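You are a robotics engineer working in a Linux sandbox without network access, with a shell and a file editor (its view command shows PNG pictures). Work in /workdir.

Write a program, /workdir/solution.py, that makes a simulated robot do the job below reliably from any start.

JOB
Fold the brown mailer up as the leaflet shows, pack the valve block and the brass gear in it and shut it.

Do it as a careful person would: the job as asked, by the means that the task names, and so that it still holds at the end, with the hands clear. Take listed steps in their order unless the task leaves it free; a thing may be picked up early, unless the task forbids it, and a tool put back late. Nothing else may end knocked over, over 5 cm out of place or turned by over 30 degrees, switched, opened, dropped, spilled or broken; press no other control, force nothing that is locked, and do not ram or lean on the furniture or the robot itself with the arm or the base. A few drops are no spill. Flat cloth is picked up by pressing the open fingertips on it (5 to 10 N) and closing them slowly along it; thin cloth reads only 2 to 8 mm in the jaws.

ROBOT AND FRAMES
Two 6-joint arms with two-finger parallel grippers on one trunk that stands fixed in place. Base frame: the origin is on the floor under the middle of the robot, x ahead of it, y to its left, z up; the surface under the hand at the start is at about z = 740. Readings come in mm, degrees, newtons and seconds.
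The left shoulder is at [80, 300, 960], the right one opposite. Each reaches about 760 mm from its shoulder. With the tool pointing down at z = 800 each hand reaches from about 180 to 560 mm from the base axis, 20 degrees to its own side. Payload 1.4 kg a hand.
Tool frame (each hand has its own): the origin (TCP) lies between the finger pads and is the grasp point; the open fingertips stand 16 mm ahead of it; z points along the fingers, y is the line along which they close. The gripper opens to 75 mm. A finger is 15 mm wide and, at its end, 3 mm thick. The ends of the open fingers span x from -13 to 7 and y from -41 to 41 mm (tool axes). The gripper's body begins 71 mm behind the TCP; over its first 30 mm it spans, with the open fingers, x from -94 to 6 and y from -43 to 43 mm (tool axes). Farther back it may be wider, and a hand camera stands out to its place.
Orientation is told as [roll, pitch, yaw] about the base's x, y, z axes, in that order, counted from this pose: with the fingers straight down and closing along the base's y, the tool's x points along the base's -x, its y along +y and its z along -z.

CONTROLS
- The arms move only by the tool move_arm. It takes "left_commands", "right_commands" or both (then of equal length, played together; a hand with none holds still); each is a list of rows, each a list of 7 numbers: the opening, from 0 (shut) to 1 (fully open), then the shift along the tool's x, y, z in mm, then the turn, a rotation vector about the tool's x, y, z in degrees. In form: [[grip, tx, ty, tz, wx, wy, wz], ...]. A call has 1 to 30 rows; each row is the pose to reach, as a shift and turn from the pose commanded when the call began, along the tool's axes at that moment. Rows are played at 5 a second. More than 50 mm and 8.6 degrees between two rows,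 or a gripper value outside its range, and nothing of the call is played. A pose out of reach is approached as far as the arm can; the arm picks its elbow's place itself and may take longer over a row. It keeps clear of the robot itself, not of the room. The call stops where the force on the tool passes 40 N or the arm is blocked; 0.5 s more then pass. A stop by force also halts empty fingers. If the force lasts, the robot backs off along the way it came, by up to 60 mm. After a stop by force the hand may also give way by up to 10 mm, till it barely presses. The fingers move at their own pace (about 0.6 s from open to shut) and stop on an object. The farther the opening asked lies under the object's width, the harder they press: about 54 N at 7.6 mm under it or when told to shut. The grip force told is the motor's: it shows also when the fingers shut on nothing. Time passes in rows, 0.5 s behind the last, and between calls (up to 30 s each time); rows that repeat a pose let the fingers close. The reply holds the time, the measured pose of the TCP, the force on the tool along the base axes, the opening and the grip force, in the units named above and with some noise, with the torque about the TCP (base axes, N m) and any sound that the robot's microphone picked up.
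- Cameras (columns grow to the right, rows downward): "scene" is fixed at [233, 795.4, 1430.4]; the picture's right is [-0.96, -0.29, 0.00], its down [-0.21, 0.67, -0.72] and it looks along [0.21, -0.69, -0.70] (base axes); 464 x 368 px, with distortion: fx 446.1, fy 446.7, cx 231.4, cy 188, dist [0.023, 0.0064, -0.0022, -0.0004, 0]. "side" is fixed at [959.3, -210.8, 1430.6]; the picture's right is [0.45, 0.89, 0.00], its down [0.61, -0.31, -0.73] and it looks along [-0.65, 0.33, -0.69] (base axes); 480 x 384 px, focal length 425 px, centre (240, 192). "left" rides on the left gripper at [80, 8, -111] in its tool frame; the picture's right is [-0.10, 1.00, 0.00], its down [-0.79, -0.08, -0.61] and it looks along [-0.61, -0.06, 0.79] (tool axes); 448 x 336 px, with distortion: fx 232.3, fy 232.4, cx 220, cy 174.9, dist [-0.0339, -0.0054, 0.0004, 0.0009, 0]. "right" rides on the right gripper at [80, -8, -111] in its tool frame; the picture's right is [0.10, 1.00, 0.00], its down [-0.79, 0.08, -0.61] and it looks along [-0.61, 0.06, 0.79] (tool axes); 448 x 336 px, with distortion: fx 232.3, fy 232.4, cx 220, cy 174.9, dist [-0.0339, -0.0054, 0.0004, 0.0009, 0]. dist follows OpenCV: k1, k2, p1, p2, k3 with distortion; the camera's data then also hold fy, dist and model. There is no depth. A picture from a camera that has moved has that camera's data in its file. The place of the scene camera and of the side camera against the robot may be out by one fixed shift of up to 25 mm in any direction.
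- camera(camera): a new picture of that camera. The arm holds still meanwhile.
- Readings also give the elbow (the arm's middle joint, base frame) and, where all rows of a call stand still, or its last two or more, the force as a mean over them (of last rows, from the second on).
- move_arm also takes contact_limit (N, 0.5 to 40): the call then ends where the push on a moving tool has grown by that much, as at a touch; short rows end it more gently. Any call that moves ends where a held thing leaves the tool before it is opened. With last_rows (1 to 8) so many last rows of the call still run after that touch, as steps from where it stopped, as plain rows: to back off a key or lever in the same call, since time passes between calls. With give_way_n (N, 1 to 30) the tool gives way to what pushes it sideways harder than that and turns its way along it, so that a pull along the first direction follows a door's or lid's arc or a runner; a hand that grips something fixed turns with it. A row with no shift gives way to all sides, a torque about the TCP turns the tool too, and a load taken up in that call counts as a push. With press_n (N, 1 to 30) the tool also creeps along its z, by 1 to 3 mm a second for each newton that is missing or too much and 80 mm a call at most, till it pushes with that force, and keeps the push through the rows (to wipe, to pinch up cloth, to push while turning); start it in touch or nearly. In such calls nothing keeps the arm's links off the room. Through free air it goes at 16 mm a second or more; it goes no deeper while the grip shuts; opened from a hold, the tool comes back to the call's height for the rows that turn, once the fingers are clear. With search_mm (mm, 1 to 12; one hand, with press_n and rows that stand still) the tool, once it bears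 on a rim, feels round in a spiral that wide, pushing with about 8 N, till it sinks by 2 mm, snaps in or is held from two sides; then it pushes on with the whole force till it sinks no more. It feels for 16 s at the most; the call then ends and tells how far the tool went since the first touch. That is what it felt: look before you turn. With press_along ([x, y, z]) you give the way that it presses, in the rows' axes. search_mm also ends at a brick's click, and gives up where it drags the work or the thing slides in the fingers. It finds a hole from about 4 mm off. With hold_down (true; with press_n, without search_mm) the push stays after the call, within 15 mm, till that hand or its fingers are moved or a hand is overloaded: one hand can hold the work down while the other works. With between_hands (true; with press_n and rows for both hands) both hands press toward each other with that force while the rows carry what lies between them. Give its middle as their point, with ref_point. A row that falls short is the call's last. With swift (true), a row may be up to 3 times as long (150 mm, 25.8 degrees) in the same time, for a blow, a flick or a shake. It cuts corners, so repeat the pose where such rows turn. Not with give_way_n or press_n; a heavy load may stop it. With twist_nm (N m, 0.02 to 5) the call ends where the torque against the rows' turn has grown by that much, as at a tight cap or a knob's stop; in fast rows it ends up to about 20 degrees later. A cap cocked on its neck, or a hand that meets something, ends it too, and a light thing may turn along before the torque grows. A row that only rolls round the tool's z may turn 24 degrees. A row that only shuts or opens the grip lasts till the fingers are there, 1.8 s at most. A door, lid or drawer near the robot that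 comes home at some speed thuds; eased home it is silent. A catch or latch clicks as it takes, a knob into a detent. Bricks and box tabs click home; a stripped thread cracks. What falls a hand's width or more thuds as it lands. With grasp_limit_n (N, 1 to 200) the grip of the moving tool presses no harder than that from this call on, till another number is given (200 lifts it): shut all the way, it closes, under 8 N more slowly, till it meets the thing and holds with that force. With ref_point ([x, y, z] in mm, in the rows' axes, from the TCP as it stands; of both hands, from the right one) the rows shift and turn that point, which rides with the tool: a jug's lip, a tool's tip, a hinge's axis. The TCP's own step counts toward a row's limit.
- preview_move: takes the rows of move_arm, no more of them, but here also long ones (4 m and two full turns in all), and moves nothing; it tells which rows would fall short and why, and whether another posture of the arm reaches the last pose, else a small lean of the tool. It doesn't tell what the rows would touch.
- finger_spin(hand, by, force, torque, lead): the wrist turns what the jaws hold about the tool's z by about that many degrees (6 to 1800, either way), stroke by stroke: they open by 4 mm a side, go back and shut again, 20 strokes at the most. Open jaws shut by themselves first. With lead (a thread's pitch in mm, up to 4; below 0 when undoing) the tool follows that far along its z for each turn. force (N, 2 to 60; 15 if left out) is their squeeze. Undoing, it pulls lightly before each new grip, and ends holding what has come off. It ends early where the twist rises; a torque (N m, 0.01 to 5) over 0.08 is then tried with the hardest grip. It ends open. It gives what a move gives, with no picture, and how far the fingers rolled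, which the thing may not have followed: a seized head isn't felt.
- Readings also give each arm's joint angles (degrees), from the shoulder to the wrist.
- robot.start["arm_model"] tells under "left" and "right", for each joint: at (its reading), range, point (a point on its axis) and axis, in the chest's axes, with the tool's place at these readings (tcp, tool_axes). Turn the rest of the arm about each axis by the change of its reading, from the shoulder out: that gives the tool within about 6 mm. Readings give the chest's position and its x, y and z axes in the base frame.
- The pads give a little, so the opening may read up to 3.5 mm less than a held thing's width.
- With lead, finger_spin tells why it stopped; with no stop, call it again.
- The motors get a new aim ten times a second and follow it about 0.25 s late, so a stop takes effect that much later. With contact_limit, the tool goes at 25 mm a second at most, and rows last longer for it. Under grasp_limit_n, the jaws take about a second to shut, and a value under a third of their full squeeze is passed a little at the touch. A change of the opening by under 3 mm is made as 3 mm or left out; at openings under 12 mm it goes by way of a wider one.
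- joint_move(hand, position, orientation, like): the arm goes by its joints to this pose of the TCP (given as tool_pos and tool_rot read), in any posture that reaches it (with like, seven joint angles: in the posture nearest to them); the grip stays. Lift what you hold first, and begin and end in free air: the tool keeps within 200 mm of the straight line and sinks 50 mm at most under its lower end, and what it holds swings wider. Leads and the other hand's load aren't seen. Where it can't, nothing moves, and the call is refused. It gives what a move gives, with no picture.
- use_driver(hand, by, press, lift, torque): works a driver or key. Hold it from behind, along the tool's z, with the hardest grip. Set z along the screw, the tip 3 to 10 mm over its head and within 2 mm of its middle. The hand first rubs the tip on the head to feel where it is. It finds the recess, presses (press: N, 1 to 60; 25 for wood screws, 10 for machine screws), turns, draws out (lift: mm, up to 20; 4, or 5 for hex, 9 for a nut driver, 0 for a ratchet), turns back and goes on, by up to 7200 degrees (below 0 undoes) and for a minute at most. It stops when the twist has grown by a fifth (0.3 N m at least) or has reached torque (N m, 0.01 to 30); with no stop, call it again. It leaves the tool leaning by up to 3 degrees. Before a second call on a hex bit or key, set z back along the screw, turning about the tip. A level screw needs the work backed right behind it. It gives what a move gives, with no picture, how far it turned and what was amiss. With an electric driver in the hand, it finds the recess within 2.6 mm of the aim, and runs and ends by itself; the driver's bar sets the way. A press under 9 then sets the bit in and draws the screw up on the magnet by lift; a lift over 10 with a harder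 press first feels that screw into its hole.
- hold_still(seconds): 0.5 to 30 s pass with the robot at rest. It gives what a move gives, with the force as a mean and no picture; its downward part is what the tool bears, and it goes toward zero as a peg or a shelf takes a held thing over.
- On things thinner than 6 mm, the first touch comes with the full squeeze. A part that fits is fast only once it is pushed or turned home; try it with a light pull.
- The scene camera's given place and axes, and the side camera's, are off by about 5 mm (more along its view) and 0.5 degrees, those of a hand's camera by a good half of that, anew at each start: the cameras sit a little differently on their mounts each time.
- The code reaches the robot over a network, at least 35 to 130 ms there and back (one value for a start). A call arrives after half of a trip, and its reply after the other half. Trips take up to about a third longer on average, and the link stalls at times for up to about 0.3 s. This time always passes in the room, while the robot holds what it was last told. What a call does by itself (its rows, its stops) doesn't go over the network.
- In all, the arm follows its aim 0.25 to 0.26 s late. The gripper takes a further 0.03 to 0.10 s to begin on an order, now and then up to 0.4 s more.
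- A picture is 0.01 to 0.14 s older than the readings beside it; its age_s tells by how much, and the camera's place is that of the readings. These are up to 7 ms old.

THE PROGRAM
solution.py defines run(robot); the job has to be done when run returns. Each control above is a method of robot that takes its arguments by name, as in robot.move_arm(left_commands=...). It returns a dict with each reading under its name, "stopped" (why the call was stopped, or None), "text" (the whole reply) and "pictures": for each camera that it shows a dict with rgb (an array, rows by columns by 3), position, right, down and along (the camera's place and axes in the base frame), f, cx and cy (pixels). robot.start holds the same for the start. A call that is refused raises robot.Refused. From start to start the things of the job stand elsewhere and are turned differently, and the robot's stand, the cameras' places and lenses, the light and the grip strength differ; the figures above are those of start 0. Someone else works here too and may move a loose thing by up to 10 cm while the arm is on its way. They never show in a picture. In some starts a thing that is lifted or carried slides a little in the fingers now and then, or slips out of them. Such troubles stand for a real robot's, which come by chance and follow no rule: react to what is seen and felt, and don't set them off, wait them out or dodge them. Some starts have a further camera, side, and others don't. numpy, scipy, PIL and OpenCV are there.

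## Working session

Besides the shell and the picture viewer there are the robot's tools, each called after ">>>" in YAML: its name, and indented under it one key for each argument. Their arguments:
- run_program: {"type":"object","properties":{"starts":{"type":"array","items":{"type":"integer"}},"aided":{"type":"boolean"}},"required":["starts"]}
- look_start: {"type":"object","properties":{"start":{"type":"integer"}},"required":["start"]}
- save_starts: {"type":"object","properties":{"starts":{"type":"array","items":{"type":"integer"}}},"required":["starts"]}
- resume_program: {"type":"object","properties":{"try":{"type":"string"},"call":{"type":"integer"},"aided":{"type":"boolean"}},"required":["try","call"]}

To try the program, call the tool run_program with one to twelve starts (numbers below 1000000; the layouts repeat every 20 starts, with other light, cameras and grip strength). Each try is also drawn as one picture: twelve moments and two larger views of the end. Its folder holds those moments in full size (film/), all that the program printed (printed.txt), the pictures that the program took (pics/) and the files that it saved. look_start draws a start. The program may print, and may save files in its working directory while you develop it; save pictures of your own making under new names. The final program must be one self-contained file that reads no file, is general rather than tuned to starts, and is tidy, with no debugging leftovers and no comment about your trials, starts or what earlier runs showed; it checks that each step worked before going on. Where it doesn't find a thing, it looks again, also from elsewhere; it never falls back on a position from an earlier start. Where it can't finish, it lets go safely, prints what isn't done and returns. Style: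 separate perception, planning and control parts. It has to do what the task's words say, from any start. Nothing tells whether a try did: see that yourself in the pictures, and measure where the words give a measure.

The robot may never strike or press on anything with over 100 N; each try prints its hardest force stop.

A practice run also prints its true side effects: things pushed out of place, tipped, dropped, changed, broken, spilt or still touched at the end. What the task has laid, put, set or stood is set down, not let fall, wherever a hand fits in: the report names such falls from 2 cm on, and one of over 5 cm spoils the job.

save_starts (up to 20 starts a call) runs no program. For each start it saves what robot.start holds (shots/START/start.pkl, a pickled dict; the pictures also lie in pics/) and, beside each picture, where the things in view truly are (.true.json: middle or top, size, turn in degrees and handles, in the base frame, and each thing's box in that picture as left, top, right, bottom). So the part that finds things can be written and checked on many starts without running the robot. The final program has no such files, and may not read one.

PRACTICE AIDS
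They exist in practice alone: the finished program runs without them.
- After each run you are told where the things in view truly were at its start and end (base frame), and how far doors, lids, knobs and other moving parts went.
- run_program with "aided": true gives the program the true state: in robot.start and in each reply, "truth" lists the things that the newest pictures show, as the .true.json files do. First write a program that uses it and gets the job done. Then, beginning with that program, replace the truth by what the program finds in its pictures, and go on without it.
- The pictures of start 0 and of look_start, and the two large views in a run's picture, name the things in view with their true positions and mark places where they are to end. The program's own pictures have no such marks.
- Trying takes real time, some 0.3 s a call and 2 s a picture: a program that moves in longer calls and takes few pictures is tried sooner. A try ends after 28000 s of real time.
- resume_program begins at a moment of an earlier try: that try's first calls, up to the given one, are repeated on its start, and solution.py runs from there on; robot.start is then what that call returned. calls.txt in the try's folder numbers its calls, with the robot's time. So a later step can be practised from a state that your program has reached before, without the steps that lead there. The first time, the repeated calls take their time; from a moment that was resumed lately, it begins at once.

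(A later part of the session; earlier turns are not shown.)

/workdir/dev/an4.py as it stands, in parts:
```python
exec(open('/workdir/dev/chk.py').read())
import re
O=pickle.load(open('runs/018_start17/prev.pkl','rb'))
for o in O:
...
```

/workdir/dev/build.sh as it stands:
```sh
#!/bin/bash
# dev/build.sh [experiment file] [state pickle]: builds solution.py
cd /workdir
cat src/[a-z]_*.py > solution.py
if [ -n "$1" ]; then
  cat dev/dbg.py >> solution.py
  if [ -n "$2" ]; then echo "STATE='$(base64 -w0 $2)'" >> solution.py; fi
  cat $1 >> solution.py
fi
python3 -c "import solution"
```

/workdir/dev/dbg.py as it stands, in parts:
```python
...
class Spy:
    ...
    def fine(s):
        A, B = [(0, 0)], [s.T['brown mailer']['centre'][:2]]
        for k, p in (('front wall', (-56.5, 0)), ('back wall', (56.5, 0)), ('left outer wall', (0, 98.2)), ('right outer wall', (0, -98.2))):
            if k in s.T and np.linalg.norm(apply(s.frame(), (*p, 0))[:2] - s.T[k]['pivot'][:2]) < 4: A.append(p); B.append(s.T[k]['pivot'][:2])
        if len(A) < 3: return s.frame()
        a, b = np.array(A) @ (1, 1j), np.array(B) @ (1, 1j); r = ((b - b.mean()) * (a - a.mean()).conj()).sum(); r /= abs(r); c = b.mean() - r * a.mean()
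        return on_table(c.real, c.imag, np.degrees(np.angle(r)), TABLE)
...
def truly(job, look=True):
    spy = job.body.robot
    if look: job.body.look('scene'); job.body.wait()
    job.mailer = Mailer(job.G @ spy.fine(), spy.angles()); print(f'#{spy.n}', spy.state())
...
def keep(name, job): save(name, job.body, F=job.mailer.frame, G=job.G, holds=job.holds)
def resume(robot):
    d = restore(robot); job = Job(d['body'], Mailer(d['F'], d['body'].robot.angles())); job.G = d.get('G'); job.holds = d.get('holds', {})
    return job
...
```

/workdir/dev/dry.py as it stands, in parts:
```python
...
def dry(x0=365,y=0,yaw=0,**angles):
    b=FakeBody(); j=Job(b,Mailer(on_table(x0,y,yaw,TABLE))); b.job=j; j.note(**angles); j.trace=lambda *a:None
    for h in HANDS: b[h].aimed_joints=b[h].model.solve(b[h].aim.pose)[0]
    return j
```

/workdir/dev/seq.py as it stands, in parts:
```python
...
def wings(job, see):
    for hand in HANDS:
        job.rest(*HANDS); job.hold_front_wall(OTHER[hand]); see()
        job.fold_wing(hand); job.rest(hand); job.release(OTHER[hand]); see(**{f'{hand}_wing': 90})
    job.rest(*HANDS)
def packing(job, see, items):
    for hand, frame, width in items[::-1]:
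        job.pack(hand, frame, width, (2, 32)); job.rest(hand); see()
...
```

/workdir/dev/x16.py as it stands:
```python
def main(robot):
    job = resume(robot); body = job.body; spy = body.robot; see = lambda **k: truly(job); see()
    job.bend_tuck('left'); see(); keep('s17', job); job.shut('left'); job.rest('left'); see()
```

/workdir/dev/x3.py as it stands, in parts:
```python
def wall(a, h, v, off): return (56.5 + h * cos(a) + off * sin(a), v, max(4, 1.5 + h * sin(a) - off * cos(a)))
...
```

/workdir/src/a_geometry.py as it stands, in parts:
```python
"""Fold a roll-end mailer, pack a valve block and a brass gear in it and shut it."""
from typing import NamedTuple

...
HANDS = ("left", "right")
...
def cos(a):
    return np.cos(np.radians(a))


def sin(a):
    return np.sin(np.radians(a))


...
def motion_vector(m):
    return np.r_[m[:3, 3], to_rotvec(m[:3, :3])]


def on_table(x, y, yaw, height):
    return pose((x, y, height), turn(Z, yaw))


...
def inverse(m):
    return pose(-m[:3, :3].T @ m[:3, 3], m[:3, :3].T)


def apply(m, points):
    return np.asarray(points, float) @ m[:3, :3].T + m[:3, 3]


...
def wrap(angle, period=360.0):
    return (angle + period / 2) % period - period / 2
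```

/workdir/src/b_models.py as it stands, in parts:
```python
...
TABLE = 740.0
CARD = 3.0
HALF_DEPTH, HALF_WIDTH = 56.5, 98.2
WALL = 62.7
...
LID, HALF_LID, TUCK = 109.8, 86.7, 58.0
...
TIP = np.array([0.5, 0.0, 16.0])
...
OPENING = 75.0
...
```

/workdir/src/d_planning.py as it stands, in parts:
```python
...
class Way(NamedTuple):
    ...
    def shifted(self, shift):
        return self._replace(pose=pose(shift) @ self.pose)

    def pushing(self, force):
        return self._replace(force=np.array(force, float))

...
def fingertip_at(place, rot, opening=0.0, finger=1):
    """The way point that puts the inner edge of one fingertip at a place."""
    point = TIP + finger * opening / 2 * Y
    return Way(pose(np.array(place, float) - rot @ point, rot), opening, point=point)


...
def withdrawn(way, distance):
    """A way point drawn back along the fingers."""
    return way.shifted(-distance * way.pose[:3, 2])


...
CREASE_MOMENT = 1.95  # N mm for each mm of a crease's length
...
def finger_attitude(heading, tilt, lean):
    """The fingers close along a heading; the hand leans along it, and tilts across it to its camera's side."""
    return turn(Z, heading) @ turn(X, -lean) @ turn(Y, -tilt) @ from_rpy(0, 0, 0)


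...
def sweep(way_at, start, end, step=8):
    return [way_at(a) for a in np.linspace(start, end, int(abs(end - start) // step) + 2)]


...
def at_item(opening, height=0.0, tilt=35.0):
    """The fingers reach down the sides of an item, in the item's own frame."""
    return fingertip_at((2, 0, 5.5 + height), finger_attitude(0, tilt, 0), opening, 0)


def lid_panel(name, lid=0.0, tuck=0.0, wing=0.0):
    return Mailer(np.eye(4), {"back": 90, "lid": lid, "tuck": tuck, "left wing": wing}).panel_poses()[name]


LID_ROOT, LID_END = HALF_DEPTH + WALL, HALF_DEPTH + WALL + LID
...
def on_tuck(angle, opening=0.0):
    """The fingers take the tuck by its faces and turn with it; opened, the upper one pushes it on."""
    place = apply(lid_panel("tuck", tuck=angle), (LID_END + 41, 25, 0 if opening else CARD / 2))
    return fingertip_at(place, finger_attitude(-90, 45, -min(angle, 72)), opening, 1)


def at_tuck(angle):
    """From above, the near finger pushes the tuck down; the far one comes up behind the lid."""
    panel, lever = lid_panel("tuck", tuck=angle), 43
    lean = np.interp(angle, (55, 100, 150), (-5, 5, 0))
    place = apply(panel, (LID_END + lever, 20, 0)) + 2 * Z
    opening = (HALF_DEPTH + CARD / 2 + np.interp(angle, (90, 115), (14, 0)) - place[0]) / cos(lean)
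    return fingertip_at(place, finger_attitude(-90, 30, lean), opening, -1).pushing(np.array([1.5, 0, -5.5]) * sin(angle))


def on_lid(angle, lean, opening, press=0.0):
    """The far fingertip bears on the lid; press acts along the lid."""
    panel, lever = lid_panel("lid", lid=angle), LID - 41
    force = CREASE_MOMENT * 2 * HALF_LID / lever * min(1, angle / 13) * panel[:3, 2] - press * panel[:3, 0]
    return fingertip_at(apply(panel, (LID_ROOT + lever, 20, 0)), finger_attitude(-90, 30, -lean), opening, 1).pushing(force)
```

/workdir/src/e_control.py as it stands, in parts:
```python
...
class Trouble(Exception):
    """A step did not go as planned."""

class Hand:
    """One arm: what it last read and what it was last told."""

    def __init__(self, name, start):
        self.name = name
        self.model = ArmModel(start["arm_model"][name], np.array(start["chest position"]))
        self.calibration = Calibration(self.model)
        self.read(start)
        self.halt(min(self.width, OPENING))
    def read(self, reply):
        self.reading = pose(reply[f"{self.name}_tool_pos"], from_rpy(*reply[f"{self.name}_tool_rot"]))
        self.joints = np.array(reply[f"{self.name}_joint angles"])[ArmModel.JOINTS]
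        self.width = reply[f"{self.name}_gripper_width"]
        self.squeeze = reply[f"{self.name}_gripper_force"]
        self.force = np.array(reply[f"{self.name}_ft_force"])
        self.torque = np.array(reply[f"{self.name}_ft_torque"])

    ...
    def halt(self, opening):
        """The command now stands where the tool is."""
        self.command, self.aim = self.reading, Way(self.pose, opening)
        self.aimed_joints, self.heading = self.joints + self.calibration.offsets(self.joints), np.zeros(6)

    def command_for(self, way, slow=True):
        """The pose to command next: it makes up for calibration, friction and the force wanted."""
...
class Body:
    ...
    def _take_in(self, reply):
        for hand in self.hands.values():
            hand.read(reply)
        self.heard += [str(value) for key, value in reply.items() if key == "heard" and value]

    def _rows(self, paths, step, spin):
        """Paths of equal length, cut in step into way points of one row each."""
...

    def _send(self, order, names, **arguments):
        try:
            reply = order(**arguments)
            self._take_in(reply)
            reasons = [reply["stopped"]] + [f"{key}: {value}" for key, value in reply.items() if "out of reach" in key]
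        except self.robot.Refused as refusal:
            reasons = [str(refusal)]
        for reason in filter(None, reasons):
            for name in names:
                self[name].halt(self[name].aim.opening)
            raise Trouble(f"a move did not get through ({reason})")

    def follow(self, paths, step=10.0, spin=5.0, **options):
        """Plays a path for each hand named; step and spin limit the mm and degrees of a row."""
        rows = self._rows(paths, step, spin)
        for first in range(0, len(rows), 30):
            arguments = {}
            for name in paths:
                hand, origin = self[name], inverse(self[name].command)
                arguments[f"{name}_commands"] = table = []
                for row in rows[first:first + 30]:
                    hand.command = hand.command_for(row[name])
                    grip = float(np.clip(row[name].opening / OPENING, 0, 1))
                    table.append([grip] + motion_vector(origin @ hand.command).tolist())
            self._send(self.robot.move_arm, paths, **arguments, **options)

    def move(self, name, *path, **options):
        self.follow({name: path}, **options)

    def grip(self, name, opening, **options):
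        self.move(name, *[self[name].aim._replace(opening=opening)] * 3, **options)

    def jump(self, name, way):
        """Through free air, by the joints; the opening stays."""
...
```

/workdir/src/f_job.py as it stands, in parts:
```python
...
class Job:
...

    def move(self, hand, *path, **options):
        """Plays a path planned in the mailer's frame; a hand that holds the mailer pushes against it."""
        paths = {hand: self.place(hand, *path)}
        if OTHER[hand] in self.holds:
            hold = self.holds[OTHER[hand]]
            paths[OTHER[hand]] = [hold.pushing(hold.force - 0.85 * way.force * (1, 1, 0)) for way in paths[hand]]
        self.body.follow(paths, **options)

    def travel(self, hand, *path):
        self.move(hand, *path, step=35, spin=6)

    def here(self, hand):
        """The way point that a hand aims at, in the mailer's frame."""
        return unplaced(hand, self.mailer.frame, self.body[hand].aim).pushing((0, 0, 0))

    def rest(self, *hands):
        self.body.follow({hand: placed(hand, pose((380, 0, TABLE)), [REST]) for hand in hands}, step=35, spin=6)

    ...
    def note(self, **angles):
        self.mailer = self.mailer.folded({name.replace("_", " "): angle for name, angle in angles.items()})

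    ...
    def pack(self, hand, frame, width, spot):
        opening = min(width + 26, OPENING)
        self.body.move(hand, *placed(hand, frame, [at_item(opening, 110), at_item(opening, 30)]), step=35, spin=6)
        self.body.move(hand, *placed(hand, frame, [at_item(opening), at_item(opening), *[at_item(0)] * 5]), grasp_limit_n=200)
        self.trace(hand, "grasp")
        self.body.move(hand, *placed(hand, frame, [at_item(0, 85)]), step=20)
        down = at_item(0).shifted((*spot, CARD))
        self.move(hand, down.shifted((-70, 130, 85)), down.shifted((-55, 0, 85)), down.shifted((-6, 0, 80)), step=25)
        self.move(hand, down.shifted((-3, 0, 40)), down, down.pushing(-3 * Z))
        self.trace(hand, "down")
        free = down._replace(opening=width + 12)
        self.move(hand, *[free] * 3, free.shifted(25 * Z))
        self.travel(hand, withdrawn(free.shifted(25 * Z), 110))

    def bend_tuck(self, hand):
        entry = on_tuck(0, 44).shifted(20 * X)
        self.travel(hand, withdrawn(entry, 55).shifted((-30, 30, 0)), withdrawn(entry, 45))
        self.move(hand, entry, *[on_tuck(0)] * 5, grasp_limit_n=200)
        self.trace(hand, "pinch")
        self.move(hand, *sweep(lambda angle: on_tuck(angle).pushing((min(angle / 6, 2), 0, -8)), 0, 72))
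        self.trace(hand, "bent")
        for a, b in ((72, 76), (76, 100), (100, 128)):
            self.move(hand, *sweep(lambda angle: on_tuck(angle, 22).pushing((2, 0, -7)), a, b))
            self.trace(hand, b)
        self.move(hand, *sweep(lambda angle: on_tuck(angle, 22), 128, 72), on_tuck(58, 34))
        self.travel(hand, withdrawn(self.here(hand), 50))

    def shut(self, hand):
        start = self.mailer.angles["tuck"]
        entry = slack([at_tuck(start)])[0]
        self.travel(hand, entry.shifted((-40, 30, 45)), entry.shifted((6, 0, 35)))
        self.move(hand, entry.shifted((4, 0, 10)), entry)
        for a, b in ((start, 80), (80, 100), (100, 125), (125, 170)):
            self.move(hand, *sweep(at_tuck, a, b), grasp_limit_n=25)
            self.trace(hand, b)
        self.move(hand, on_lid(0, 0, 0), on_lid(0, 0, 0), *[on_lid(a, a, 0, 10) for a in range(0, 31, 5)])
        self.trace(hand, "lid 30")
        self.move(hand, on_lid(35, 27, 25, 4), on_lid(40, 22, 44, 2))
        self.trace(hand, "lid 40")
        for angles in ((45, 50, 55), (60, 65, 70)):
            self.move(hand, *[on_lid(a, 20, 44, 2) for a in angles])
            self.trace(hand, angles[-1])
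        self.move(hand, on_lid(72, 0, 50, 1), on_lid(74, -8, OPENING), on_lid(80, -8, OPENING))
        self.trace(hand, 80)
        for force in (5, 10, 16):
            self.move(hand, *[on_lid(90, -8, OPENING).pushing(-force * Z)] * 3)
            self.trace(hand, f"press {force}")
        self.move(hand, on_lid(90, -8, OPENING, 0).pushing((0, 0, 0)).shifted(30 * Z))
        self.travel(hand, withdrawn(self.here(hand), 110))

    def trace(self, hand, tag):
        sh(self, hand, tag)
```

>>> resume_program:
  try: "067_start17"
  call: 325
  aided: true

```text
start 17: the program ran to its end; ended at 699 s after 31 calls; force stops 0; side effects: none; picture: runs/068_start17/film.png
truly, at the start (base frame, mm): brown mailer middle [379.0, 4.0, 741.0], turned -98.0 degrees; valve block middle [484.0, 325.0, 748.0], turned -75.0 degrees; brown mailer inside top [383.0, 3.0, 743.0], turned -98.0 degrees; brass gear middle [558.0, -288.0, 748.0], turned 89.0 degrees; brown mailer right inner wall middle [351.0, -194.0, 741.0], turned to 0.0 degrees (shut 90.0, open 0.0); brown mailer left inner wall middle [406.0, 201.0, 741.0], turned to 0.0 degrees (shut 90.0, open 0.0); brown mailer right wall top middle [356.0, -160.0, 741.0], turned to 0.0 degrees (shut 90.0, open 0.0); brown mailer left wall top middle [402.0, 167.0, 741.0], turned to 0.0 degrees (shut 90.0, open 0.0); brown mailer right outer wall middle [360.0, -125.0, 741.0], turned to -0.0 degrees (shut 90.0, open 0.0); brown mailer right front ear middle [276.0, -103.0, 741.0], turned to -0.0 degrees (shut 90.0, open 0.0); brown mailer left front ear middle [310.0, 135.0, 741.0], turned to -0.0 degrees (shut 90.0, open 0.0)
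truly, at the end (base frame, mm): brown mailer middle [373.0, -4.0, 741.0], turned -93.0 degrees; valve block middle [417.0, 313.0, 748.0], turned -81.0 degrees; brown mailer inside top [377.0, -5.0, 743.0], turned -93.0 degrees; brass gear middle [377.0, -38.0, 751.0], turned 86.0 degrees; brown mailer right wall top middle [368.0, -99.0, 804.0], turned to 91.5 degrees (shut 90.0, open 0.0); brown mailer right lid wing middle [364.0, -91.0, 808.0], turned to 90.3 degrees (shut 90.0, open 0.0); brown mailer left wall top middle [378.0, 91.0, 805.0], turned to 89.0 degrees (shut 90.0, open 0.0); brown mailer left lid wing middle [373.0, 83.0, 808.0], turned to 90.3 degrees (shut 90.0, open 0.0); brown mailer right outer wall middle [368.0, -103.0, 773.0], turned to 89.6 degrees (shut 90.0, open 0.0); brown mailer right inner wall middle [368.0, -96.0, 773.0], turned to 87.9 degrees (shut 90.0, open 0.0); brown mailer left outer wall middle [379.0, 94.0, 773.0], turned to 89.6 degrees (shut 90.0, open 0.0); brown mailer tuck flap middle [325.0, -2.0, 826.0], turned to 105.1 degrees (shut 90.0, open 0.0); brown mailer lid middle [379.0, -5.0, 829.0], turned to 62.2 degrees (shut 90.0, open 0.0); brown mailer front wall middle [316.0, -1.0, 773.0], turned to 89.4 degrees (shut 90.0, open 0.0); brown mailer back wall middle [429.0, -7.0, 773.0], turned to 91.2 degrees (shut 90.0, open 0.0)
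truly, parts that move: brown mailer right inner wall turns from 90 (shut) to 0 (open) degrees: 0 at the start, 0 to 87.9 on the way, 87.9 at the end; brown mailer left inner wall turns from 90 (shut) to 0 (open) degrees: 0 at the start, 0 to 0 on the way, 0 at the end; brown mailer right wall top turns from 90 (shut) to 0 (open) degrees: 0 at the start, 0 to 91.6 on the way, 91.5 at the end; brown mailer left wall top turns from 90 (shut) to 0 (open) degrees: 0 at the start, 0 to 89.3 on the way, 89 at the end; brown mailer right outer wall turns from 90 (shut) to 0 (open) degrees: -0 at the start, -0 to 89.6 on the way, 89.6 at the end; brown mailer right front ear turns from 90 (shut) to 0 (open) degrees: -0 at the start, -0 to -0 on the way, -0 at the end; brown mailer left front ear turns from 90 (shut) to 0 (open) degrees: -0 at the start, -0 to -0 on the way, -0 at the end; brown mailer right lid wing turns from 90 (shut) to 0 (open) degrees: 0 at the start, 0 to 170.4 on the way, 90.3 at the end
#327 388.8 -6.4 y-7.4 t0 L=-2
#329 pinch l tip=56.8 26.0 213.3 err=0.3 1.0 -1.7 P=5.7 -1.4 0.5 |F|=7 w=2/51 | 389.0 -6.6 y-7.6 t0 
#330 bent l tip=15.9 27.6 179.8 err=-1.6 2.6 -6.9 P=1.9 -0.9 -7.9 |F|=8 w=2/51 | 389.0 -7.2 y-7.0 t1 L=2 T=73
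#331 76 l tip=14.0 29.3 170.6 err=-3.0 4.3 -14.8 P=0.1 -0.1 -5.4 |F|=5 w=23/2 | 389.0 -7.2 y-7.0 t0 L=3 T=90
#332 100 l tip=12.8 29.7 152.1 err=-3.0 4.7 -16.2 P=2.3 -0.2 -6.7 |F|=7 w=23/2 | 389.0 -7.2 y-7.0 t0 L=6 T=120
#333 128 l tip=14.2 34.6 111.1 err=-9.1 9.6 -38.8 P=2.5 -0.5 -1.7 |F|=4 w=22/0 | 391.8 -6.6 y-8.5 t0 T=64
#337 392.6 -6.0 y-9.1 t0 T=49
SAVED s17 337
#340 80 l tip=19.4 23.4 178.7 err=5.0 3.4 -6.2 P=6.5 -1.9 -0.9 |F|=7 w=57/0 | 392.6 -6.0 y-9.1 t0 L=2 T=85
#341 100 l tip=18.8 23.0 163.7 err=4.9 3.0 -6.3 P=7.0 -2.4 -1.6 |F|=7 w=52/0 | 392.6 -6.0 y-9.1 t0 L=4 T=110
#342 125 l tip=19.7 22.8 148.3 err=-0.8 2.8 -4.2 P=-3.7 0.9 -3.6 |F|=6 w=37/1 | 392.6 -6.0 y-9.1 t0 L=3 T=131
#343 170 l tip=47.3 22.3 134.5 err=-0.3 2.3 0.6 P=7.1 -3.5 -3.6 |F|=8 w=8/5 | 392.8 -6.0 y-9.1 t0 T=172
#344 lid 30 l tip=15.8 24.3 116.4 err=-7.6 4.3 -8.2 P=2.1 -1.8 -13.8 |F|=16 w=7/36 | 394.0 -6.0 y-9.3 t4 L=38 T=172
#345 lid 40 l tip=8.0 24.3 110.8 err=-5.4 4.3 -7.1 P=-2.2 -1.3 -2.1 |F|=3 w=45/3 | 384.6 -4.0 y-8.0 t0 L=35 T=135
#346 55 l tip=-0.7 23.9 99.7 err=-1.7 3.9 -5.2 P=-3.0 -0.1 -4.7 |F|=6 w=44/2 | 380.8 -2.6 y-7.4 t0 L=46 T=136
#347 70 l tip=-10.4 23.8 84.6 err=-2.7 3.8 -4.6 P=1.7 -1.8 -8.5 |F|=9 w=45/3 | 380.8 -2.6 y-7.4 t0 L=66 T=134
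#348 80 l tip=-8.3 20.1 73.8 err=2.7 0.1 -3.9 P=-3.3 0.1 -3.3 |F|=5 w=75/0 | 374.6 -5.0 y-3.9 t0 L=80 T=99
#349 press 5 l tip=-8.6 19.5 65.2 err=3.7 -0.5 -0.5 P=-0.7 -0.5 -10.3 |F|=10 w=75/0 | 374.6 -5.0 y-3.9 t0 L=92 T=98
#350 press 10 l tip=-9.6 20.1 63.5 err=2.7 0.1 -2.2 P=-0.5 -3.1 -19.9 |F|=21 w=75/0 | 374.6 -5.0 y-3.9 t0 L=92 T=98
#351 press 16 l tip=-13.0 22.4 58.8 err=-0.7 2.4 -6.9 P=0.4 -2.9 -24.3 |F|=25 w=74/0 | 374.6 -5.0 y-3.9 t0 L=92 T=98
#356 373.4 -4.4 y-3.3 t0 L=62 T=105
```

```bash
cd /workdir
python3 - <<'E'
s=open('src/d_planning.py').read()
a=s.index('def at_tuck(')
s=s[:a]+'''def at_tuck(angle):
    """From above, the near finger pushes the tuck down; the far one comes up behind the lid."""
    panel, lever = lid_panel("tuck", tuck=angle), 43
    lean = np.interp(angle, (55, 115), (0, 15))
    place = apply(panel, (LID_END + lever, 20, 0)) + 3 * Z
    opening = (HALF_DEPTH + CARD / 2 + np.interp(angle, (85, 115), (16, 0)) - place[0]) / cos(lean)
    return fingertip_at(place, finger_attitude(-90, 35, lean), opening, -1).pushing(np.array([1.5, 0, -5]) * sin(angle))


def on_lid(angle, lean, opening):
    """The far fingertip bears on the lid."""
    lever = LID - np.interp(angle, (0, 60), (26, 34))
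    forward = max(0, min(1, angle / 13) * CREASE_MOMENT * 2 * HALF_LID / lever - 6 * sin(angle)) / max(cos(angle), 0.3)
    place = apply(lid_panel("lid", lid=angle), (LID_ROOT + lever, 20, 0)) + 3 * sin(angle) * Z
    return fingertip_at(place, finger_attitude(-90, 35, -lean), opening, 1).pushing((-forward, 0, -5.5))


def closing_lid(angle):
    """Lid and tuck lie between the fingertips, which keep the tuck folded far enough to pass the front wall."""
    return on_lid(angle, np.interp(angle, (0, 70), (-15, 35)), np.interp(angle, (0, 70), (42, 40)))
'''
open('src/d_planning.py','w').write(s)
s=open('src/f_job.py').read()
s=s.replace('''((72, 76), (76, 100), (100, 128)):
            self.move(hand, *sweep(lambda angle: on_tuck(angle, 22).pushing((2, 0, -7)), a, b))''','''((72, 100),):
            self.move(hand, *sweep(lambda angle: on_tuck(angle, 22).pushing((2, 0, -5.5)), a, b))''').replace("on_tuck(angle, 22), 128, 72), on_tuck(58, 34))","on_tuck(angle, 22), 100, 72), on_tuck(55, 34))")
a=s.index('        for a, b in ((start, 80)'); b=s.index('    def trace(')
s=s[:a]+'''        for a, b in ((start, 90), (90, 115)):
            self.move(hand, *sweep(at_tuck, a, b))
            self.trace(hand, b)
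        for a, b in ((0, 15), (15, 30), (30, 45), (45, 58), (58, 70)):
            self.move(hand, *sweep(closing_lid, a, b, 5))
            self.trace(hand, b)
        self.move(hand, on_lid(72, 12, 44), on_lid(74, 0, 50), on_lid(76, -8, OPENING), on_lid(80, -8, OPENING))
        self.trace(hand, 80)
        for force in (4, 8, 14):
            self.move(hand, *[on_lid(90, -8, OPENING).pushing(-force * Z)] * 3)
            self.trace(hand, f"press {force}")
        self.move(hand, self.here(hand), self.here(hand).shifted(30 * Z), step=4)
        self.trace(hand, "up")
        self.travel(hand, withdrawn(self.here(hand), 110))

'''+s[b:]
open('src/f_job.py','w').write(s)
E
cat > dev/c4.py <<'E'
exec(open('/workdir/dev/dry.py').read()); exec(open('/workdir/dev/seq.py').read())
box=dict(back=90,front=90,**{f'{h} {n}':90 for h in HANDS for n in ('front ear','back ear','outer','rim','inner','wing')})
for x0,yaw in ((389,-7),(360,0)):
    print(x0,yaw); j=dry(x0,0,yaw,**box); j.bend_tuck('left'); j.note(tuck=55); j.shut('left')
print(at_tuck(115).opening, motion_vector(inverse(at_tuck(115).pose)@closing_lid(0).pose))
E
python3 dev/c4.py; dev/build.sh dev/x16.py runs/067_start17/s16.pkl
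```

```text
389 -7
21 shut:244 T {'l:tuck': (-10, '3/10')}
360 0
21 shut:244 T {'l:tuck': (-10, '3/10')}
42.55519535398117 [0.6 0.6 0.9 0.  0.  0. ]
```

>>> resume_program:
  try: "067_start17"
  call: 325
  aided: true

```text
start 17: the program ran to its end; ended at 678 s after 18 calls; force stops 0; side effects: mailer lid is still touched; mailer flap is still touched; picture: runs/069_start17/film.png
truly, at the start (base frame, mm): brown mailer middle [379.0, 4.0, 741.0], turned -98.0 degrees; valve block middle [484.0, 325.0, 748.0], turned -75.0 degrees; brown mailer inside top [383.0, 3.0, 743.0], turned -98.0 degrees; brass gear middle [558.0, -288.0, 748.0], turned 89.0 degrees; brown mailer right inner wall middle [351.0, -194.0, 741.0], turned to 0.0 degrees (shut 90.0, open 0.0); brown mailer left inner wall middle [406.0, 201.0, 741.0], turned to 0.0 degrees (shut 90.0, open 0.0); brown mailer right wall top middle [356.0, -160.0, 741.0], turned to 0.0 degrees (shut 90.0, open 0.0); brown mailer left wall top middle [402.0, 167.0, 741.0], turned to 0.0 degrees (shut 90.0, open 0.0); brown mailer right outer wall middle [360.0, -125.0, 741.0], turned to -0.0 degrees (shut 90.0, open 0.0); brown mailer right front ear middle [276.0, -103.0, 741.0], turned to -0.0 degrees (shut 90.0, open 0.0); brown mailer left front ear middle [310.0, 135.0, 741.0], turned to -0.0 degrees (shut 90.0, open 0.0)
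truly, at the end (base frame, mm): brown mailer middle [383.0, -4.0, 741.0], turned -95.0 degrees; valve block middle [417.0, 313.0, 748.0], turned -81.0 degrees; brown mailer inside top [387.0, -4.0, 743.0], turned -95.0 degrees; brass gear middle [382.0, -34.0, 751.0], turned 85.0 degrees; brown mailer tuck flap middle [340.0, 0.0, 841.0], turned to 107.7 degrees (shut 90.0, open 0.0); brown mailer lid middle [393.0, -5.0, 836.0], turned to 53.4 degrees (shut 90.0, open 0.0); brown mailer left lid wing middle [388.0, 83.0, 818.0], turned to 90.4 degrees (shut 90.0, open 0.0); brown mailer left wall top middle [392.0, 91.0, 805.0], turned to 89.1 degrees (shut 90.0, open 0.0); brown mailer front wall middle [327.0, 2.0, 773.0], turned to 90.5 degrees (shut 90.0, open 0.0); brown mailer left outer wall middle [392.0, 94.0, 773.0], turned to 89.6 degrees (shut 90.0, open 0.0); brown mailer back wall middle [438.0, -9.0, 773.0], turned to 91.2 degrees (shut 90.0, open 0.0); brown mailer right lid wing middle [371.0, -90.0, 818.0], turned to 90.4 degrees (shut 90.0, open 0.0); brown mailer right wall top middle [374.0, -99.0, 804.0], turned to 91.5 degrees (shut 90.0, open 0.0); brown mailer right inner wall middle [374.0, -95.0, 773.0], turned to 87.8 degrees (shut 90.0, open 0.0); brown mailer right outer wall middle [373.0, -102.0, 773.0], turned to 89.6 degrees (shut 90.0, open 0.0); brown mailer right back ear middle [404.0, -101.0, 771.0], turned to 89.5 degrees (shut 90.0, open 0.0)
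truly, parts that move: brown mailer right inner wall turns from 90 (shut) to 0 (open) degrees: 0 at the start, 0 to 87.8 on the way, 87.8 at the end; brown mailer left inner wall turns from 90 (shut) to 0 (open) degrees: 0 at the start, 0 to 0 on the way, 0 at the end; brown mailer right wall top turns from 90 (shut) to 0 (open) degrees: 0 at the start, 0 to 91.6 on the way, 91.5 at the end; brown mailer left wall top turns from 90 (shut) to 0 (open) degrees: 0 at the start, 0 to 89.1 on the way, 89.1 at the end; brown mailer right outer wall turns from 90 (shut) to 0 (open) degrees: -0 at the start, -0 to 89.6 on the way, 89.6 at the end; brown mailer right front ear turns from 90 (shut) to 0 (open) degrees: -0 at the start, -0 to -0 on the way, -0 at the end; brown mailer left front ear turns from 90 (shut) to 0 (open) degrees: -0 at the start, -0 to -0 on the way, -0 at the end; brown mailer right lid wing turns from 90 (shut) to 0 (open) degrees: 90.4 at the start, 90.4 to 90.4 on the way, 90.4 at the end
#327 388.8 -6.4 y-7.4 t0 L=-2
#329 pinch l tip=56.3 26.4 214.0 err=-0.2 1.4 -1.0 P=4.8 -1.5 0.9 |F|=6 w=2/51 | 388.8 -6.4 y-7.4 t0 
#330 bent l tip=16.6 27.8 179.9 err=-0.9 2.8 -6.8 P=2.2 -0.8 -9.4 |F|=9 w=2/51 | 388.6 -7.4 y-6.7 t2 L=2 T=74
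#331 100 l tip=15.7 28.7 160.0 err=-0.2 3.7 -8.3 P=0.5 0.3 -5.5 |F|=6 w=23/2 | 388.6 -7.4 y-6.7 t0 L=3 T=109
#335 388.6 -7.4 y-6.7 t0 T=55
SAVED s17 335
#338 90 l tip=19.1 22.0 174.0 err=5.6 2.0 -4.5 P=6.6 -1.6 -2.4 |F|=7 w=60/1 | 388.6 -7.4 y-6.7 t0 L=5 T=90
#339 115 l tip=19.2 21.2 158.1 err=2.3 1.2 -2.1 P=3.1 -1.4 -5.6 |F|=6 w=43/1 | 388.6 -7.4 y-6.7 t0 L=8 T=121
#340 15 l tip=21.8 25.2 136.6 err=-15.0 5.2 -7.8 P=-4.4 0.7 -4.9 |F|=7 w=41/4 | 383.0 -3.8 y-5.3 t0 L=19 T=116
#341 30 l tip=2.5 26.2 126.2 err=-15.4 6.2 -9.3 P=-2.7 0.6 -3.6 |F|=5 w=41/3 | 382.8 -3.8 y-5.6 t0 L=35 T=113
#342 45 l tip=-13.9 27.9 109.3 err=-16.4 7.9 -13.1 P=-0.4 -0.2 -3.5 |F|=4 w=41/2 | 382.8 -3.8 y-5.6 t0 L=53 T=108
#343 EXTRA {} stopped in row 1 (left hand): the held thing left the tool; the commanded pose is now the measured one
  ~~~~~~~~^^^^^^^^
  File "solution.py", line 1108, in shut
    self.move(hand, *sweep(closing_lid, a, b, 5))
    ~~~~~~~~~^^^^^^^^^^^^^^^^^^^^^^^^^^^^^^^^^^^^
  File "solution.py", line 897, in move
    self.body.follow(paths, **options)
    ~~~~~~~~~~~~~~~~^^^^^^^^^^^^^^^^^^
  File "solution.py", line 843, in follow
    self._send(self.robot.move_arm, paths, **arguments, **options)
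    ~~~~~~~~~~^^^^^^^^^^^^^^^^^^^^^^^^^^^^^^^^^^^^^^^^^^^^^^^^^^^^
  File "solution.py", line 829, in _send
    raise Trouble(f"a move did not get through ({reason})")
sol.Trouble: a move did not get through (stopped in row 1 (left hand): the held thing left the tool; the commanded pose is now the measured one)
```

```bash
cd /workdir && python3 - <<'E'
s=open('src/d_planning.py').read()
a=s.index('def at_tuck(')
s=s[:a]+'''def over_tuck(depth):
    """The open jaws go down over the lid, so that the near finger folds the tuck in between them."""
    opening = np.interp(depth, (0, 25), (58, 50))
    place = (HALF_DEPTH + CARD / 2 + opening - 50 + np.interp(depth, (-25, -5), (6, 0)), 20, WALL + LID + 4.5 - depth)
    force = np.interp(depth, (-25, 0, 25), (0, 4, 6)) * np.array([0.15, 0, -1])
    return fingertip_at(place, finger_attitude(-90, 35, 0), opening, 1).pushing(force)


def on_lid(angle, lean, opening):
    """The far fingertip bears on the lid."""
    place = apply(lid_panel("lid", lid=angle), (LID_END - 43, 20, 0)) + 3 * sin(angle) * Z
    force = (-np.interp(angle, (0, 13, 40), (0, 2.5, 0)), 0, -np.interp(angle, (13, 40), (6, 4.5)))
    return fingertip_at(place, finger_attitude(-90, 35, -lean), opening, 1).pushing(force)


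def closing_lid(angle):
    """Lid and tuck lie between the jaws, which keep the tuck folded far enough to pass the front wall."""
    return on_lid(angle, np.interp(angle, (0, 25, 66), (0, 22, 32)), np.interp(angle, (25, 66), (50, 47)))
'''
open('src/d_planning.py','w').write(s)
s=open('src/f_job.py').read()
a=s.index('    def shut('); b=s.index('        self.trace(hand, 80)')
s=s[:a]+'''    def shut(self, hand):
        entry = over_tuck(-40)
        self.travel(hand, entry.shifted((-40, 30, 35)), entry.shifted(15 * Z))
        for a, b in ((-40, 0), (0, 20), (20, 46)):
            self.move(hand, *sweep(over_tuck, a, b))
            self.trace(hand, b)
        for a, b in ((0, 15), (15, 30), (30, 45), (45, 58), (58, 66)):
            self.move(hand, *sweep(closing_lid, a, b, 5))
            self.trace(hand, b)
        self.move(hand, on_lid(69, 16, 47), on_lid(72, 0, 50), on_lid(75, -8, OPENING), on_lid(80, -8, OPENING))
'''+s[b:]
open('src/f_job.py','w').write(s)
s=open('src/e_control.py').read()
a=s.index('    def _send('); b=s.index('    def move(')
s=s[:a]+'''    def _send(self, order, names, **arguments):
        try:
            reply = order(**arguments)
        except self.robot.Refused as refusal:
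            raise Trouble(f"a move was refused ({refusal})") from None
        self._take_in(reply)
        for reason in filter(None, [reply["stopped"]] + [text for key, text in reply.items() if "out of reach" in key]):
            for name in names:
                self[name].halt(self[name].aim.opening)
            raise (Slip if "left the tool" in reason else Trouble)(reason)

    def follow(self, paths, step=10.0, spin=5.0, carrying=False, **options):
        """Plays a path for each hand named; step and spin limit the mm and degrees of a row."""
        rows = self._rows(paths, step, spin)
        while rows:
            arguments, played = {}, 30
            for name in paths:
                hand, origin = self[name], inverse(self[name].command)
                arguments[f"{name}_commands"] = table = []
                for row in rows[:played]:
                    hand.command = hand.command_for(row[name])
                    grip = float(np.clip(row[name].opening / OPENING, 0, 1))
                    table.append([grip] + motion_vector(origin @ hand.command).tolist())
            try:
                self._send(self.robot.move_arm, paths, **arguments, **options)
            except Slip as slip:
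                if carrying:
                    raise
                row = re.search(r"row (\\d+)", str(slip))
                played = min(int(row[1]) if row else played, len(rows) - 1, played - 1)
            rows = rows[played:]

'''+s[b:]
s=s.replace('''class Hand:''','''class Slip(Trouble):
    """The fingers lost touch with what was between them."""


class Hand:''')
open('src/e_control.py','w').write(s)
s=open('src/a_geometry.py').read().replace("from typing","import re\nfrom typing"); open('src/a_geometry.py','w').write(s)
E
cat > dev/x16.py <<'E'
def main(robot):
    job = resume(robot); body = job.body; spy = body.robot; see = lambda **k: truly(job); see()
    job.shut('left'); job.rest('left'); see()
E
dev/build.sh dev/x16.py runs/069_start17/s17.pkl
```

```text
(no output)
```

>>> resume_program:
  try: "069_start17"
  call: 335
  aided: true

```text
start 17: the program ran to its end; ended at 698 s after 21 calls; force stops 0; side effects: none; picture: runs/070_start17/film.png
truly, at the start (base frame, mm): brown mailer middle [379.0, 4.0, 741.0], turned -98.0 degrees; valve block middle [484.0, 325.0, 748.0], turned -75.0 degrees; brown mailer inside top [383.0, 3.0, 743.0], turned -98.0 degrees; brass gear middle [558.0, -288.0, 748.0], turned 89.0 degrees; brown mailer right inner wall middle [351.0, -194.0, 741.0], turned to 0.0 degrees (shut 90.0, open 0.0); brown mailer left inner wall middle [406.0, 201.0, 741.0], turned to 0.0 degrees (shut 90.0, open 0.0); brown mailer right wall top middle [356.0, -160.0, 741.0], turned to 0.0 degrees (shut 90.0, open 0.0); brown mailer left wall top middle [402.0, 167.0, 741.0], turned to 0.0 degrees (shut 90.0, open 0.0); brown mailer right outer wall middle [360.0, -125.0, 741.0], turned to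 -0.0 degrees (shut 90.0, open 0.0); brown mailer right front ear middle [276.0, -103.0, 741.0], turned to -0.0 degrees (shut 90.0, open 0.0); brown mailer left front ear middle [310.0, 135.0, 741.0], turned to -0.0 degrees (shut 90.0, open 0.0)
truly, at the end (base frame, mm): brown mailer middle [339.0, 24.0, 741.0], turned -114.0 degrees; valve block middle [417.0, 313.0, 748.0], turned -81.0 degrees; brown mailer inside top [343.0, 23.0, 743.0], turned -114.0 degrees; brass gear middle [356.0, -15.0, 751.0], turned 70.0 degrees; brown mailer left lid wing middle [389.0, 97.0, 848.0], turned to 90.2 degrees (shut 90.0, open 0.0); brown mailer left wall top middle [377.0, 111.0, 805.0], turned to 89.0 degrees (shut 90.0, open 0.0); brown mailer left outer wall middle [379.0, 114.0, 773.0], turned to 89.6 degrees (shut 90.0, open 0.0); brown mailer right lid wing middle [318.0, -62.0, 848.0], turned to 90.2 degrees (shut 90.0, open 0.0); brown mailer tuck flap middle [330.0, 28.0, 913.0], turned to 56.7 degrees (shut 90.0, open 0.0); brown mailer right wall top middle [301.0, -63.0, 804.0], turned to 90.7 degrees (shut 90.0, open 0.0); brown mailer right back ear middle [330.0, -76.0, 772.0], turned to 89.5 degrees (shut 90.0, open 0.0); brown mailer right outer wall middle [299.0, -66.0, 773.0], turned to 89.6 degrees (shut 90.0, open 0.0); brown mailer right inner wall middle [302.0, -59.0, 773.0], turned to 88.7 degrees (shut 90.0, open 0.0); brown mailer front wall middle [287.0, 47.0, 773.0], turned to 90.0 degrees (shut 90.0, open 0.0); brown mailer lid middle [373.0, 9.0, 856.0], turned to 22.2 degrees (shut 90.0, open 0.0); brown mailer back wall middle [391.0, 1.0, 773.0], turned to 89.1 degrees (shut 90.0, open 0.0)
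truly, parts that move: brown mailer right inner wall turns from 90 (shut) to 0 (open) degrees: 0 at the start, 0 to 88.7 on the way, 88.7 at the end; brown mailer left inner wall turns from 90 (shut) to 0 (open) degrees: 0 at the start, 0 to 0 on the way, 0 at the end; brown mailer right wall top turns from 90 (shut) to 0 (open) degrees: 0 at the start, 0 to 91.6 on the way, 90.7 at the end; brown mailer left wall top turns from 90 (shut) to 0 (open) degrees: 0 at the start, 0 to 89.1 on the way, 89 at the end; brown mailer right outer wall turns from 90 (shut) to 0 (open) degrees: -0 at the start, -0 to 89.6 on the way, 89.6 at the end; brown mailer right front ear turns from 90 (shut) to 0 (open) degrees: -0 at the start, -0 to -0 on the way, -0 at the end; brown mailer left front ear turns from 90 (shut) to 0 (open) degrees: -0 at the start, -0 to -0 on the way, -0 at the end; brown mailer right lid wing turns from 90 (shut) to 0 (open) degrees: 90.4 at the start, 90.2 to 90.4 on the way, 90.2 at the end
#337 388.6 -7.4 y-6.7 t0 T=55
#339 0 l tip=61.2 23.3 170.7 err=-4.8 3.3 -6.3 P=-2.5 1.1 -3.0 |F|=5 w=58/0 | 388.6 -7.4 y-6.7 t0 L=4 T=93
#340 20 l tip=52.5 24.4 149.8 err=-7.1 4.4 -7.2 P=-0.2 0.2 -5.0 |F|=5 w=52/0 | 388.6 -7.4 y-6.7 t0 L=8 T=113
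#341 46 l tip=53.4 25.0 122.1 err=-4.6 5.0 -8.9 P=1.6 0.0 -3.7 |F|=4 w=49/1 | 388.8 -7.4 y-6.7 t0 L=3 T=127
#342 15 l tip=23.7 28.5 113.5 err=-17.0 8.5 -16.4 P=-3.9 -0.1 -2.0 |F|=5 w=49/2 | 369.0 -3.0 y-4.1 t0 L=8 T=124
#343 30 l tip=12.6 27.7 109.6 err=-11.8 7.7 -14.7 P=-3.1 0.5 -2.7 |F|=5 w=49/3 | 363.0 -2.6 y-4.2 t0 L=16 T=122
#344 EXTRA {} stopped in row 5 (left hand): the held thing left the tool; the commanded pose is now the measured one
#345 45 l tip=6.2 25.2 107.5 err=-4.1 5.2 -7.1 P=-1.5 -0.8 0.5 |F|=2 w=48/48 | 361.2 -3.8 y-4.6 t0 L=22 T=123
#346 58 l tip=1.5 25.2 103.0 err=0.9 5.2 -0.4 P=4.2 -4.7 -12.0 |F|=13 w=49/7 | 360.4 -4.2 y-5.5 t0 L=28 T=123
#347 66 l tip=2.6 22.8 100.6 err=6.5 2.8 5.1 P=1.4 -0.9 -10.7 |F|=11 w=49/8 | 365.0 -7.0 y-5.9 t0 L=34 T=122
#348 80 l tip=36.8 16.6 93.1 err=45.8 -3.4 12.9 P=-4.0 -4.0 -14.4 |F|=17 w=75/0 | 358.0 1.3 y-15.9 t32 L=47 T=83
#349 press 4 l tip=36.5 16.1 85.6 err=46.8 -3.9 16.9 P=-3.7 -5.2 -20.6 |F|=25 w=75/0 | 357.3 1.7 y-16.2 t32 B=84 L=51 T=83
#350 press 8 l tip=35.8 16.6 84.2 err=46.1 -3.4 15.5 P=-3.1 -5.4 -26.4 |F|=31 w=75/0 | 357.3 1.7 y-16.2 t32 B=84 L=52 T=83
#351 press 14 l tip=35.8 16.7 82.2 err=46.1 -3.3 13.5 P=2.5 -9.5 -33.4 |F|=38 w=74/0 | 357.3 1.7 y-16.2 t32 B=84 L=52 T=83
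#352 up l tip=12.2 14.7 107.7 err=22.5 -5.3 9.0 P=-4.9 -0.9 -4.5 |F|=7 w=75/0 | 339.2 9.8 y-22.1 t14 L=27 T=78
#356 339.0 24.0 y-23.9 t0 L=22 T=57
```

```bash
cd /workdir
python3 - <<'E'
s=open('src/d_planning.py').read()
a=s.index('def on_lid(')
s=s[:a]+'''def on_lid(angle, lean, opening, depth=41.0):
    """The far finger bears on the lid: with its pad on the lid's end where it leans more than the lid, else with its tip."""
    rot, up = finger_attitude(-90, 35, -lean), np.array([-sin(max(angle, lean)), 0, cos(max(angle, lean))])
    place = apply(lid_panel("lid", lid=angle), (LID_END + CARD / 2, 20, 0)) - depth * up + 3 * sin(angle) * Z
    force = (-np.interp(angle, (0, 13, 40), (0, 1.5, 0)), 0, -np.interp(angle, (13, 40), (5, 4.5)))
    return fingertip_at(place, rot, opening, 1).pushing(force)


def closing_lid(angle):
    """Lid and tuck lie between the jaws, which keep the tuck folded far enough to pass the front wall."""
    return on_lid(angle, np.interp(angle, (0, 8, 32, 66), (0, 16, 40, 38)), np.interp(angle, (40, 66), (50, 47)))
'''
open('src/d_planning.py','w').write(s)
s=open('src/f_job.py').read()
s=s.replace("((-40, 0), (0, 20), (20, 46))","((-40, 40),)")
s=s.replace('''        down = at_item(0).shifted((*spot, CARD))''','''        down = at_item(0, sunk).shifted((*spot, CARD))''').replace('''        self.trace(hand, "grasp")''','''        sunk = apply(self.body[hand].pose, TIP)[2] - apply(self.body[hand].aim.pose, TIP)[2]
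        self.trace(hand, "grasp")''').replace("down, down.pushing(-3 * Z))","down, down.pushing(-1 * Z))")
open('src/f_job.py','w').write(s)
E
cat > dev/x15.py <<'E'
def main(robot):
    job = resume(robot); body = job.body; spy = body.robot; see = lambda **k: truly(job); see()
    t = spy.T['valve block']; packing(job, see, [('left', job.G @ on_table(*t['centre'][:2], wrap(t['yaw'], 180), TABLE), 36)])
    for n in ('valve block', 'brass gear'): print(n, apply(inverse(spy.fine()), spy.T[n]['centre']), spy.T[n]['yaw'])
    T = job.trace; job.trace = lambda *a: 0; wings(job, see); job.bend_tuck('left'); del job.trace; see(); keep('s17', job); job.shut('left'); job.rest('left'); see()
E
cat dev/seq.py >> dev/x15.py; dev/build.sh dev/x15.py runs/067_start17/s15.pkl
```

```text
(no output)
```

>>> resume_program:
  try: "067_start17"
  call: 294
  aided: true

```text
start 17: the program ran to its end; ended at 718 s after 67 calls; force stops 0; side effects: none; picture: runs/071_start17/film.png
truly, at the start (base frame, mm): brown mailer middle [379.0, 4.0, 741.0], turned -98.0 degrees; valve block middle [484.0, 325.0, 748.0], turned -75.0 degrees; brown mailer inside top [383.0, 3.0, 743.0], turned -98.0 degrees; brass gear middle [558.0, -288.0, 748.0], turned 89.0 degrees; brown mailer right inner wall middle [351.0, -194.0, 741.0], turned to 0.0 degrees (shut 90.0, open 0.0); brown mailer left inner wall middle [406.0, 201.0, 741.0], turned to 0.0 degrees (shut 90.0, open 0.0); brown mailer right wall top middle [356.0, -160.0, 741.0], turned to 0.0 degrees (shut 90.0, open 0.0); brown mailer left wall top middle [402.0, 167.0, 741.0], turned to 0.0 degrees (shut 90.0, open 0.0); brown mailer right outer wall middle [360.0, -125.0, 741.0], turned to -0.0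 degrees (shut 90.0, open 0.0); brown mailer right front ear middle [276.0, -103.0, 741.0], turned to -0.0 degrees (shut 90.0, open 0.0); brown mailer left front ear middle [310.0, 135.0, 741.0], turned to -0.0 degrees (shut 90.0, open 0.0)
truly, at the end (base frame, mm): brown mailer middle [338.0, 19.0, 741.0], turned -110.0 degrees; valve block middle [363.0, 44.0, 751.0], turned -20.0 degrees; brown mailer inside top [342.0, 18.0, 743.0], turned -110.0 degrees; brass gear middle [356.0, -21.0, 751.0], turned 75.0 degrees; brown mailer left lid wing middle [382.0, 95.0, 847.0], turned to 92.2 degrees (shut 90.0, open 0.0); brown mailer left wall top middle [371.0, 109.0, 805.0], turned to 89.0 degrees (shut 90.0, open 0.0); brown mailer right lid wing middle [322.0, -68.0, 847.0], turned to 90.1 degrees (shut 90.0, open 0.0); brown mailer left outer wall middle [372.0, 112.0, 773.0], turned to 89.6 degrees (shut 90.0, open 0.0); brown mailer right wall top middle [305.0, -70.0, 804.0], turned to 90.7 degrees (shut 90.0, open 0.0); brown mailer tuck flap middle [327.0, 23.0, 911.0], turned to 58.0 degrees (shut 90.0, open 0.0); brown mailer right outer wall middle [304.0, -73.0, 773.0], turned to 89.6 degrees (shut 90.0, open 0.0); brown mailer right inner wall middle [306.0, -67.0, 773.0], turned to 88.7 degrees (shut 90.0, open 0.0); brown mailer lid middle [373.0, 6.0, 855.0], turned to 22.9 degrees (shut 90.0, open 0.0); brown mailer front wall middle [285.0, 39.0, 773.0], turned to 90.0 degrees (shut 90.0, open 0.0); brown mailer back wall middle [392.0, 0.0, 773.0], turned to 89.1 degrees (shut 90.0, open 0.0)
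truly, parts that move: brown mailer right inner wall turns from 90 (shut) to 0 (open) degrees: 0 at the start, 0 to 88.7 on the way, 88.7 at the end; brown mailer left inner wall turns from 90 (shut) to 0 (open) degrees: 0 at the start, 0 to 0 on the way, 0 at the end; brown mailer right wall top turns from 90 (shut) to 0 (open) degrees: 0 at the start, 0 to 91.6 on the way, 90.7 at the end; brown mailer left wall top turns from 90 (shut) to 0 (open) degrees: 0 at the start, 0 to 89.3 on the way, 89 at the end; brown mailer right outer wall turns from 90 (shut) to 0 (open) degrees: -0 at the start, -0 to 89.6 on the way, 89.6 at the end; brown mailer right front ear turns from 90 (shut) to 0 (open) degrees: -0 at the start, -0 to -0 on the way, -0 at the end; brown mailer left front ear turns from 90 (shut) to 0 (open) degrees: -0 at the start, -0 to -0 on the way, -0 at the end; brown mailer right lid wing turns from 90 (shut) to 0 (open) degrees: 0 at the start, 0 to 170.7 on the way, 90.1 at the end
#296 386.6 -6.2 y-6.8 t0 
#298 grasp l tip=-6.4 317.9 4.6 err=0.7 -0.7 -0.9 P=3.3 1.2 -0.6 |F|=4 w=36/51 | 386.6 -6.2 y-6.8 t0 
#301 down l tip=3.6 32.4 8.7 err=-0.4 0.4 1.2 P=5.0 -2.4 -9.0 |F|=10 w=36/51 | 386.6 -6.2 y-6.8 t0 
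#306 386.6 -6.2 y-6.8 t0 
valve block [ 1.7 31.6 11. ] -8.0
brass gear [  2.1 -30.8  11. ] 83.0
#311 387.0 -6.2 y-7.0 t0 
#321 387.0 -6.2 y-7.0 t0 
#326 388.2 -6.4 y-7.4 t0 
#336 388.4 -6.6 y-7.4 t0 L=-2
#345 388.0 -6.8 y-7.0 t0 L=2 T=54
SAVED s17 345
#347 40 l tip=52.0 24.2 128.8 err=-6.0 4.2 -8.2 P=1.6 -1.0 -3.6 |F|=4 w=50/1 | 388.0 -6.8 y-7.0 t0 L=3 T=125
#348 15 l tip=31.9 25.3 120.6 err=-13.3 5.3 -14.5 P=-3.6 0.3 -1.9 |F|=5 w=50/2 | 386.4 -5.6 y-6.7 t0 L=17 T=122
#349 30 l tip=16.3 26.2 114.1 err=-11.1 6.2 -16.4 P=-3.4 1.2 0.8 |F|=4 w=50/3 | 384.2 -4.8 y-6.7 t0 L=31 T=121
#350 45 l tip=6.9 26.2 110.7 err=-1.0 6.2 -6.3 P=-3.5 0.4 -0.3 |F|=3 w=50/6 | 380.4 -4.0 y-6.1 t0 L=36 T=121
#351 58 l tip=4.6 25.8 107.2 err=6.9 5.8 1.9 P=0.5 -2.5 -8.0 |F|=9 w=49/10 | 379.8 -4.0 y-5.9 t0 L=38 T=123
#352 66 l tip=3.5 25.8 104.6 err=10.6 5.8 7.7 P=-1.3 -1.0 -7.9 |F|=7 w=48/12 | 379.4 -4.6 y-5.6 t0 L=40 T=124
#353 80 l tip=39.6 18.9 95.0 err=52.1 -1.1 14.1 P=-4.4 -2.1 -12.0 |F|=14 w=75/0 | 363.7 -0.7 y-13.3 t28 L=42 T=87
#354 press 4 l tip=34.1 15.7 86.0 err=47.9 -4.3 17.3 P=-4.7 -7.1 -20.0 |F|=25 w=75/0 | 357.3 4.3 y-18.1 t31 B=84 L=53 T=82
#355 press 8 l tip=33.7 16.5 84.0 err=47.5 -3.5 15.3 P=-3.1 -6.4 -25.7 |F|=30 w=75/0 | 357.3 4.3 y-18.1 t31 B=84 L=53 T=82
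#356 press 14 l tip=33.3 16.6 82.3 err=47.1 -3.4 13.6 P=-3.7 -7.2 -33.9 |F|=39 w=74/0 | 357.3 4.3 y-18.1 t31 B=84 L=54 T=82
#357 up l tip=10.0 18.1 108.1 err=23.8 -1.9 9.4 P=-3.5 -1.7 -5.3 |F|=8 w=75/0 | 344.0 8.4 y-20.2 t6 L=19 T=80
#361 338.0 19.2 y-20.3 t0 L=23 T=58
```

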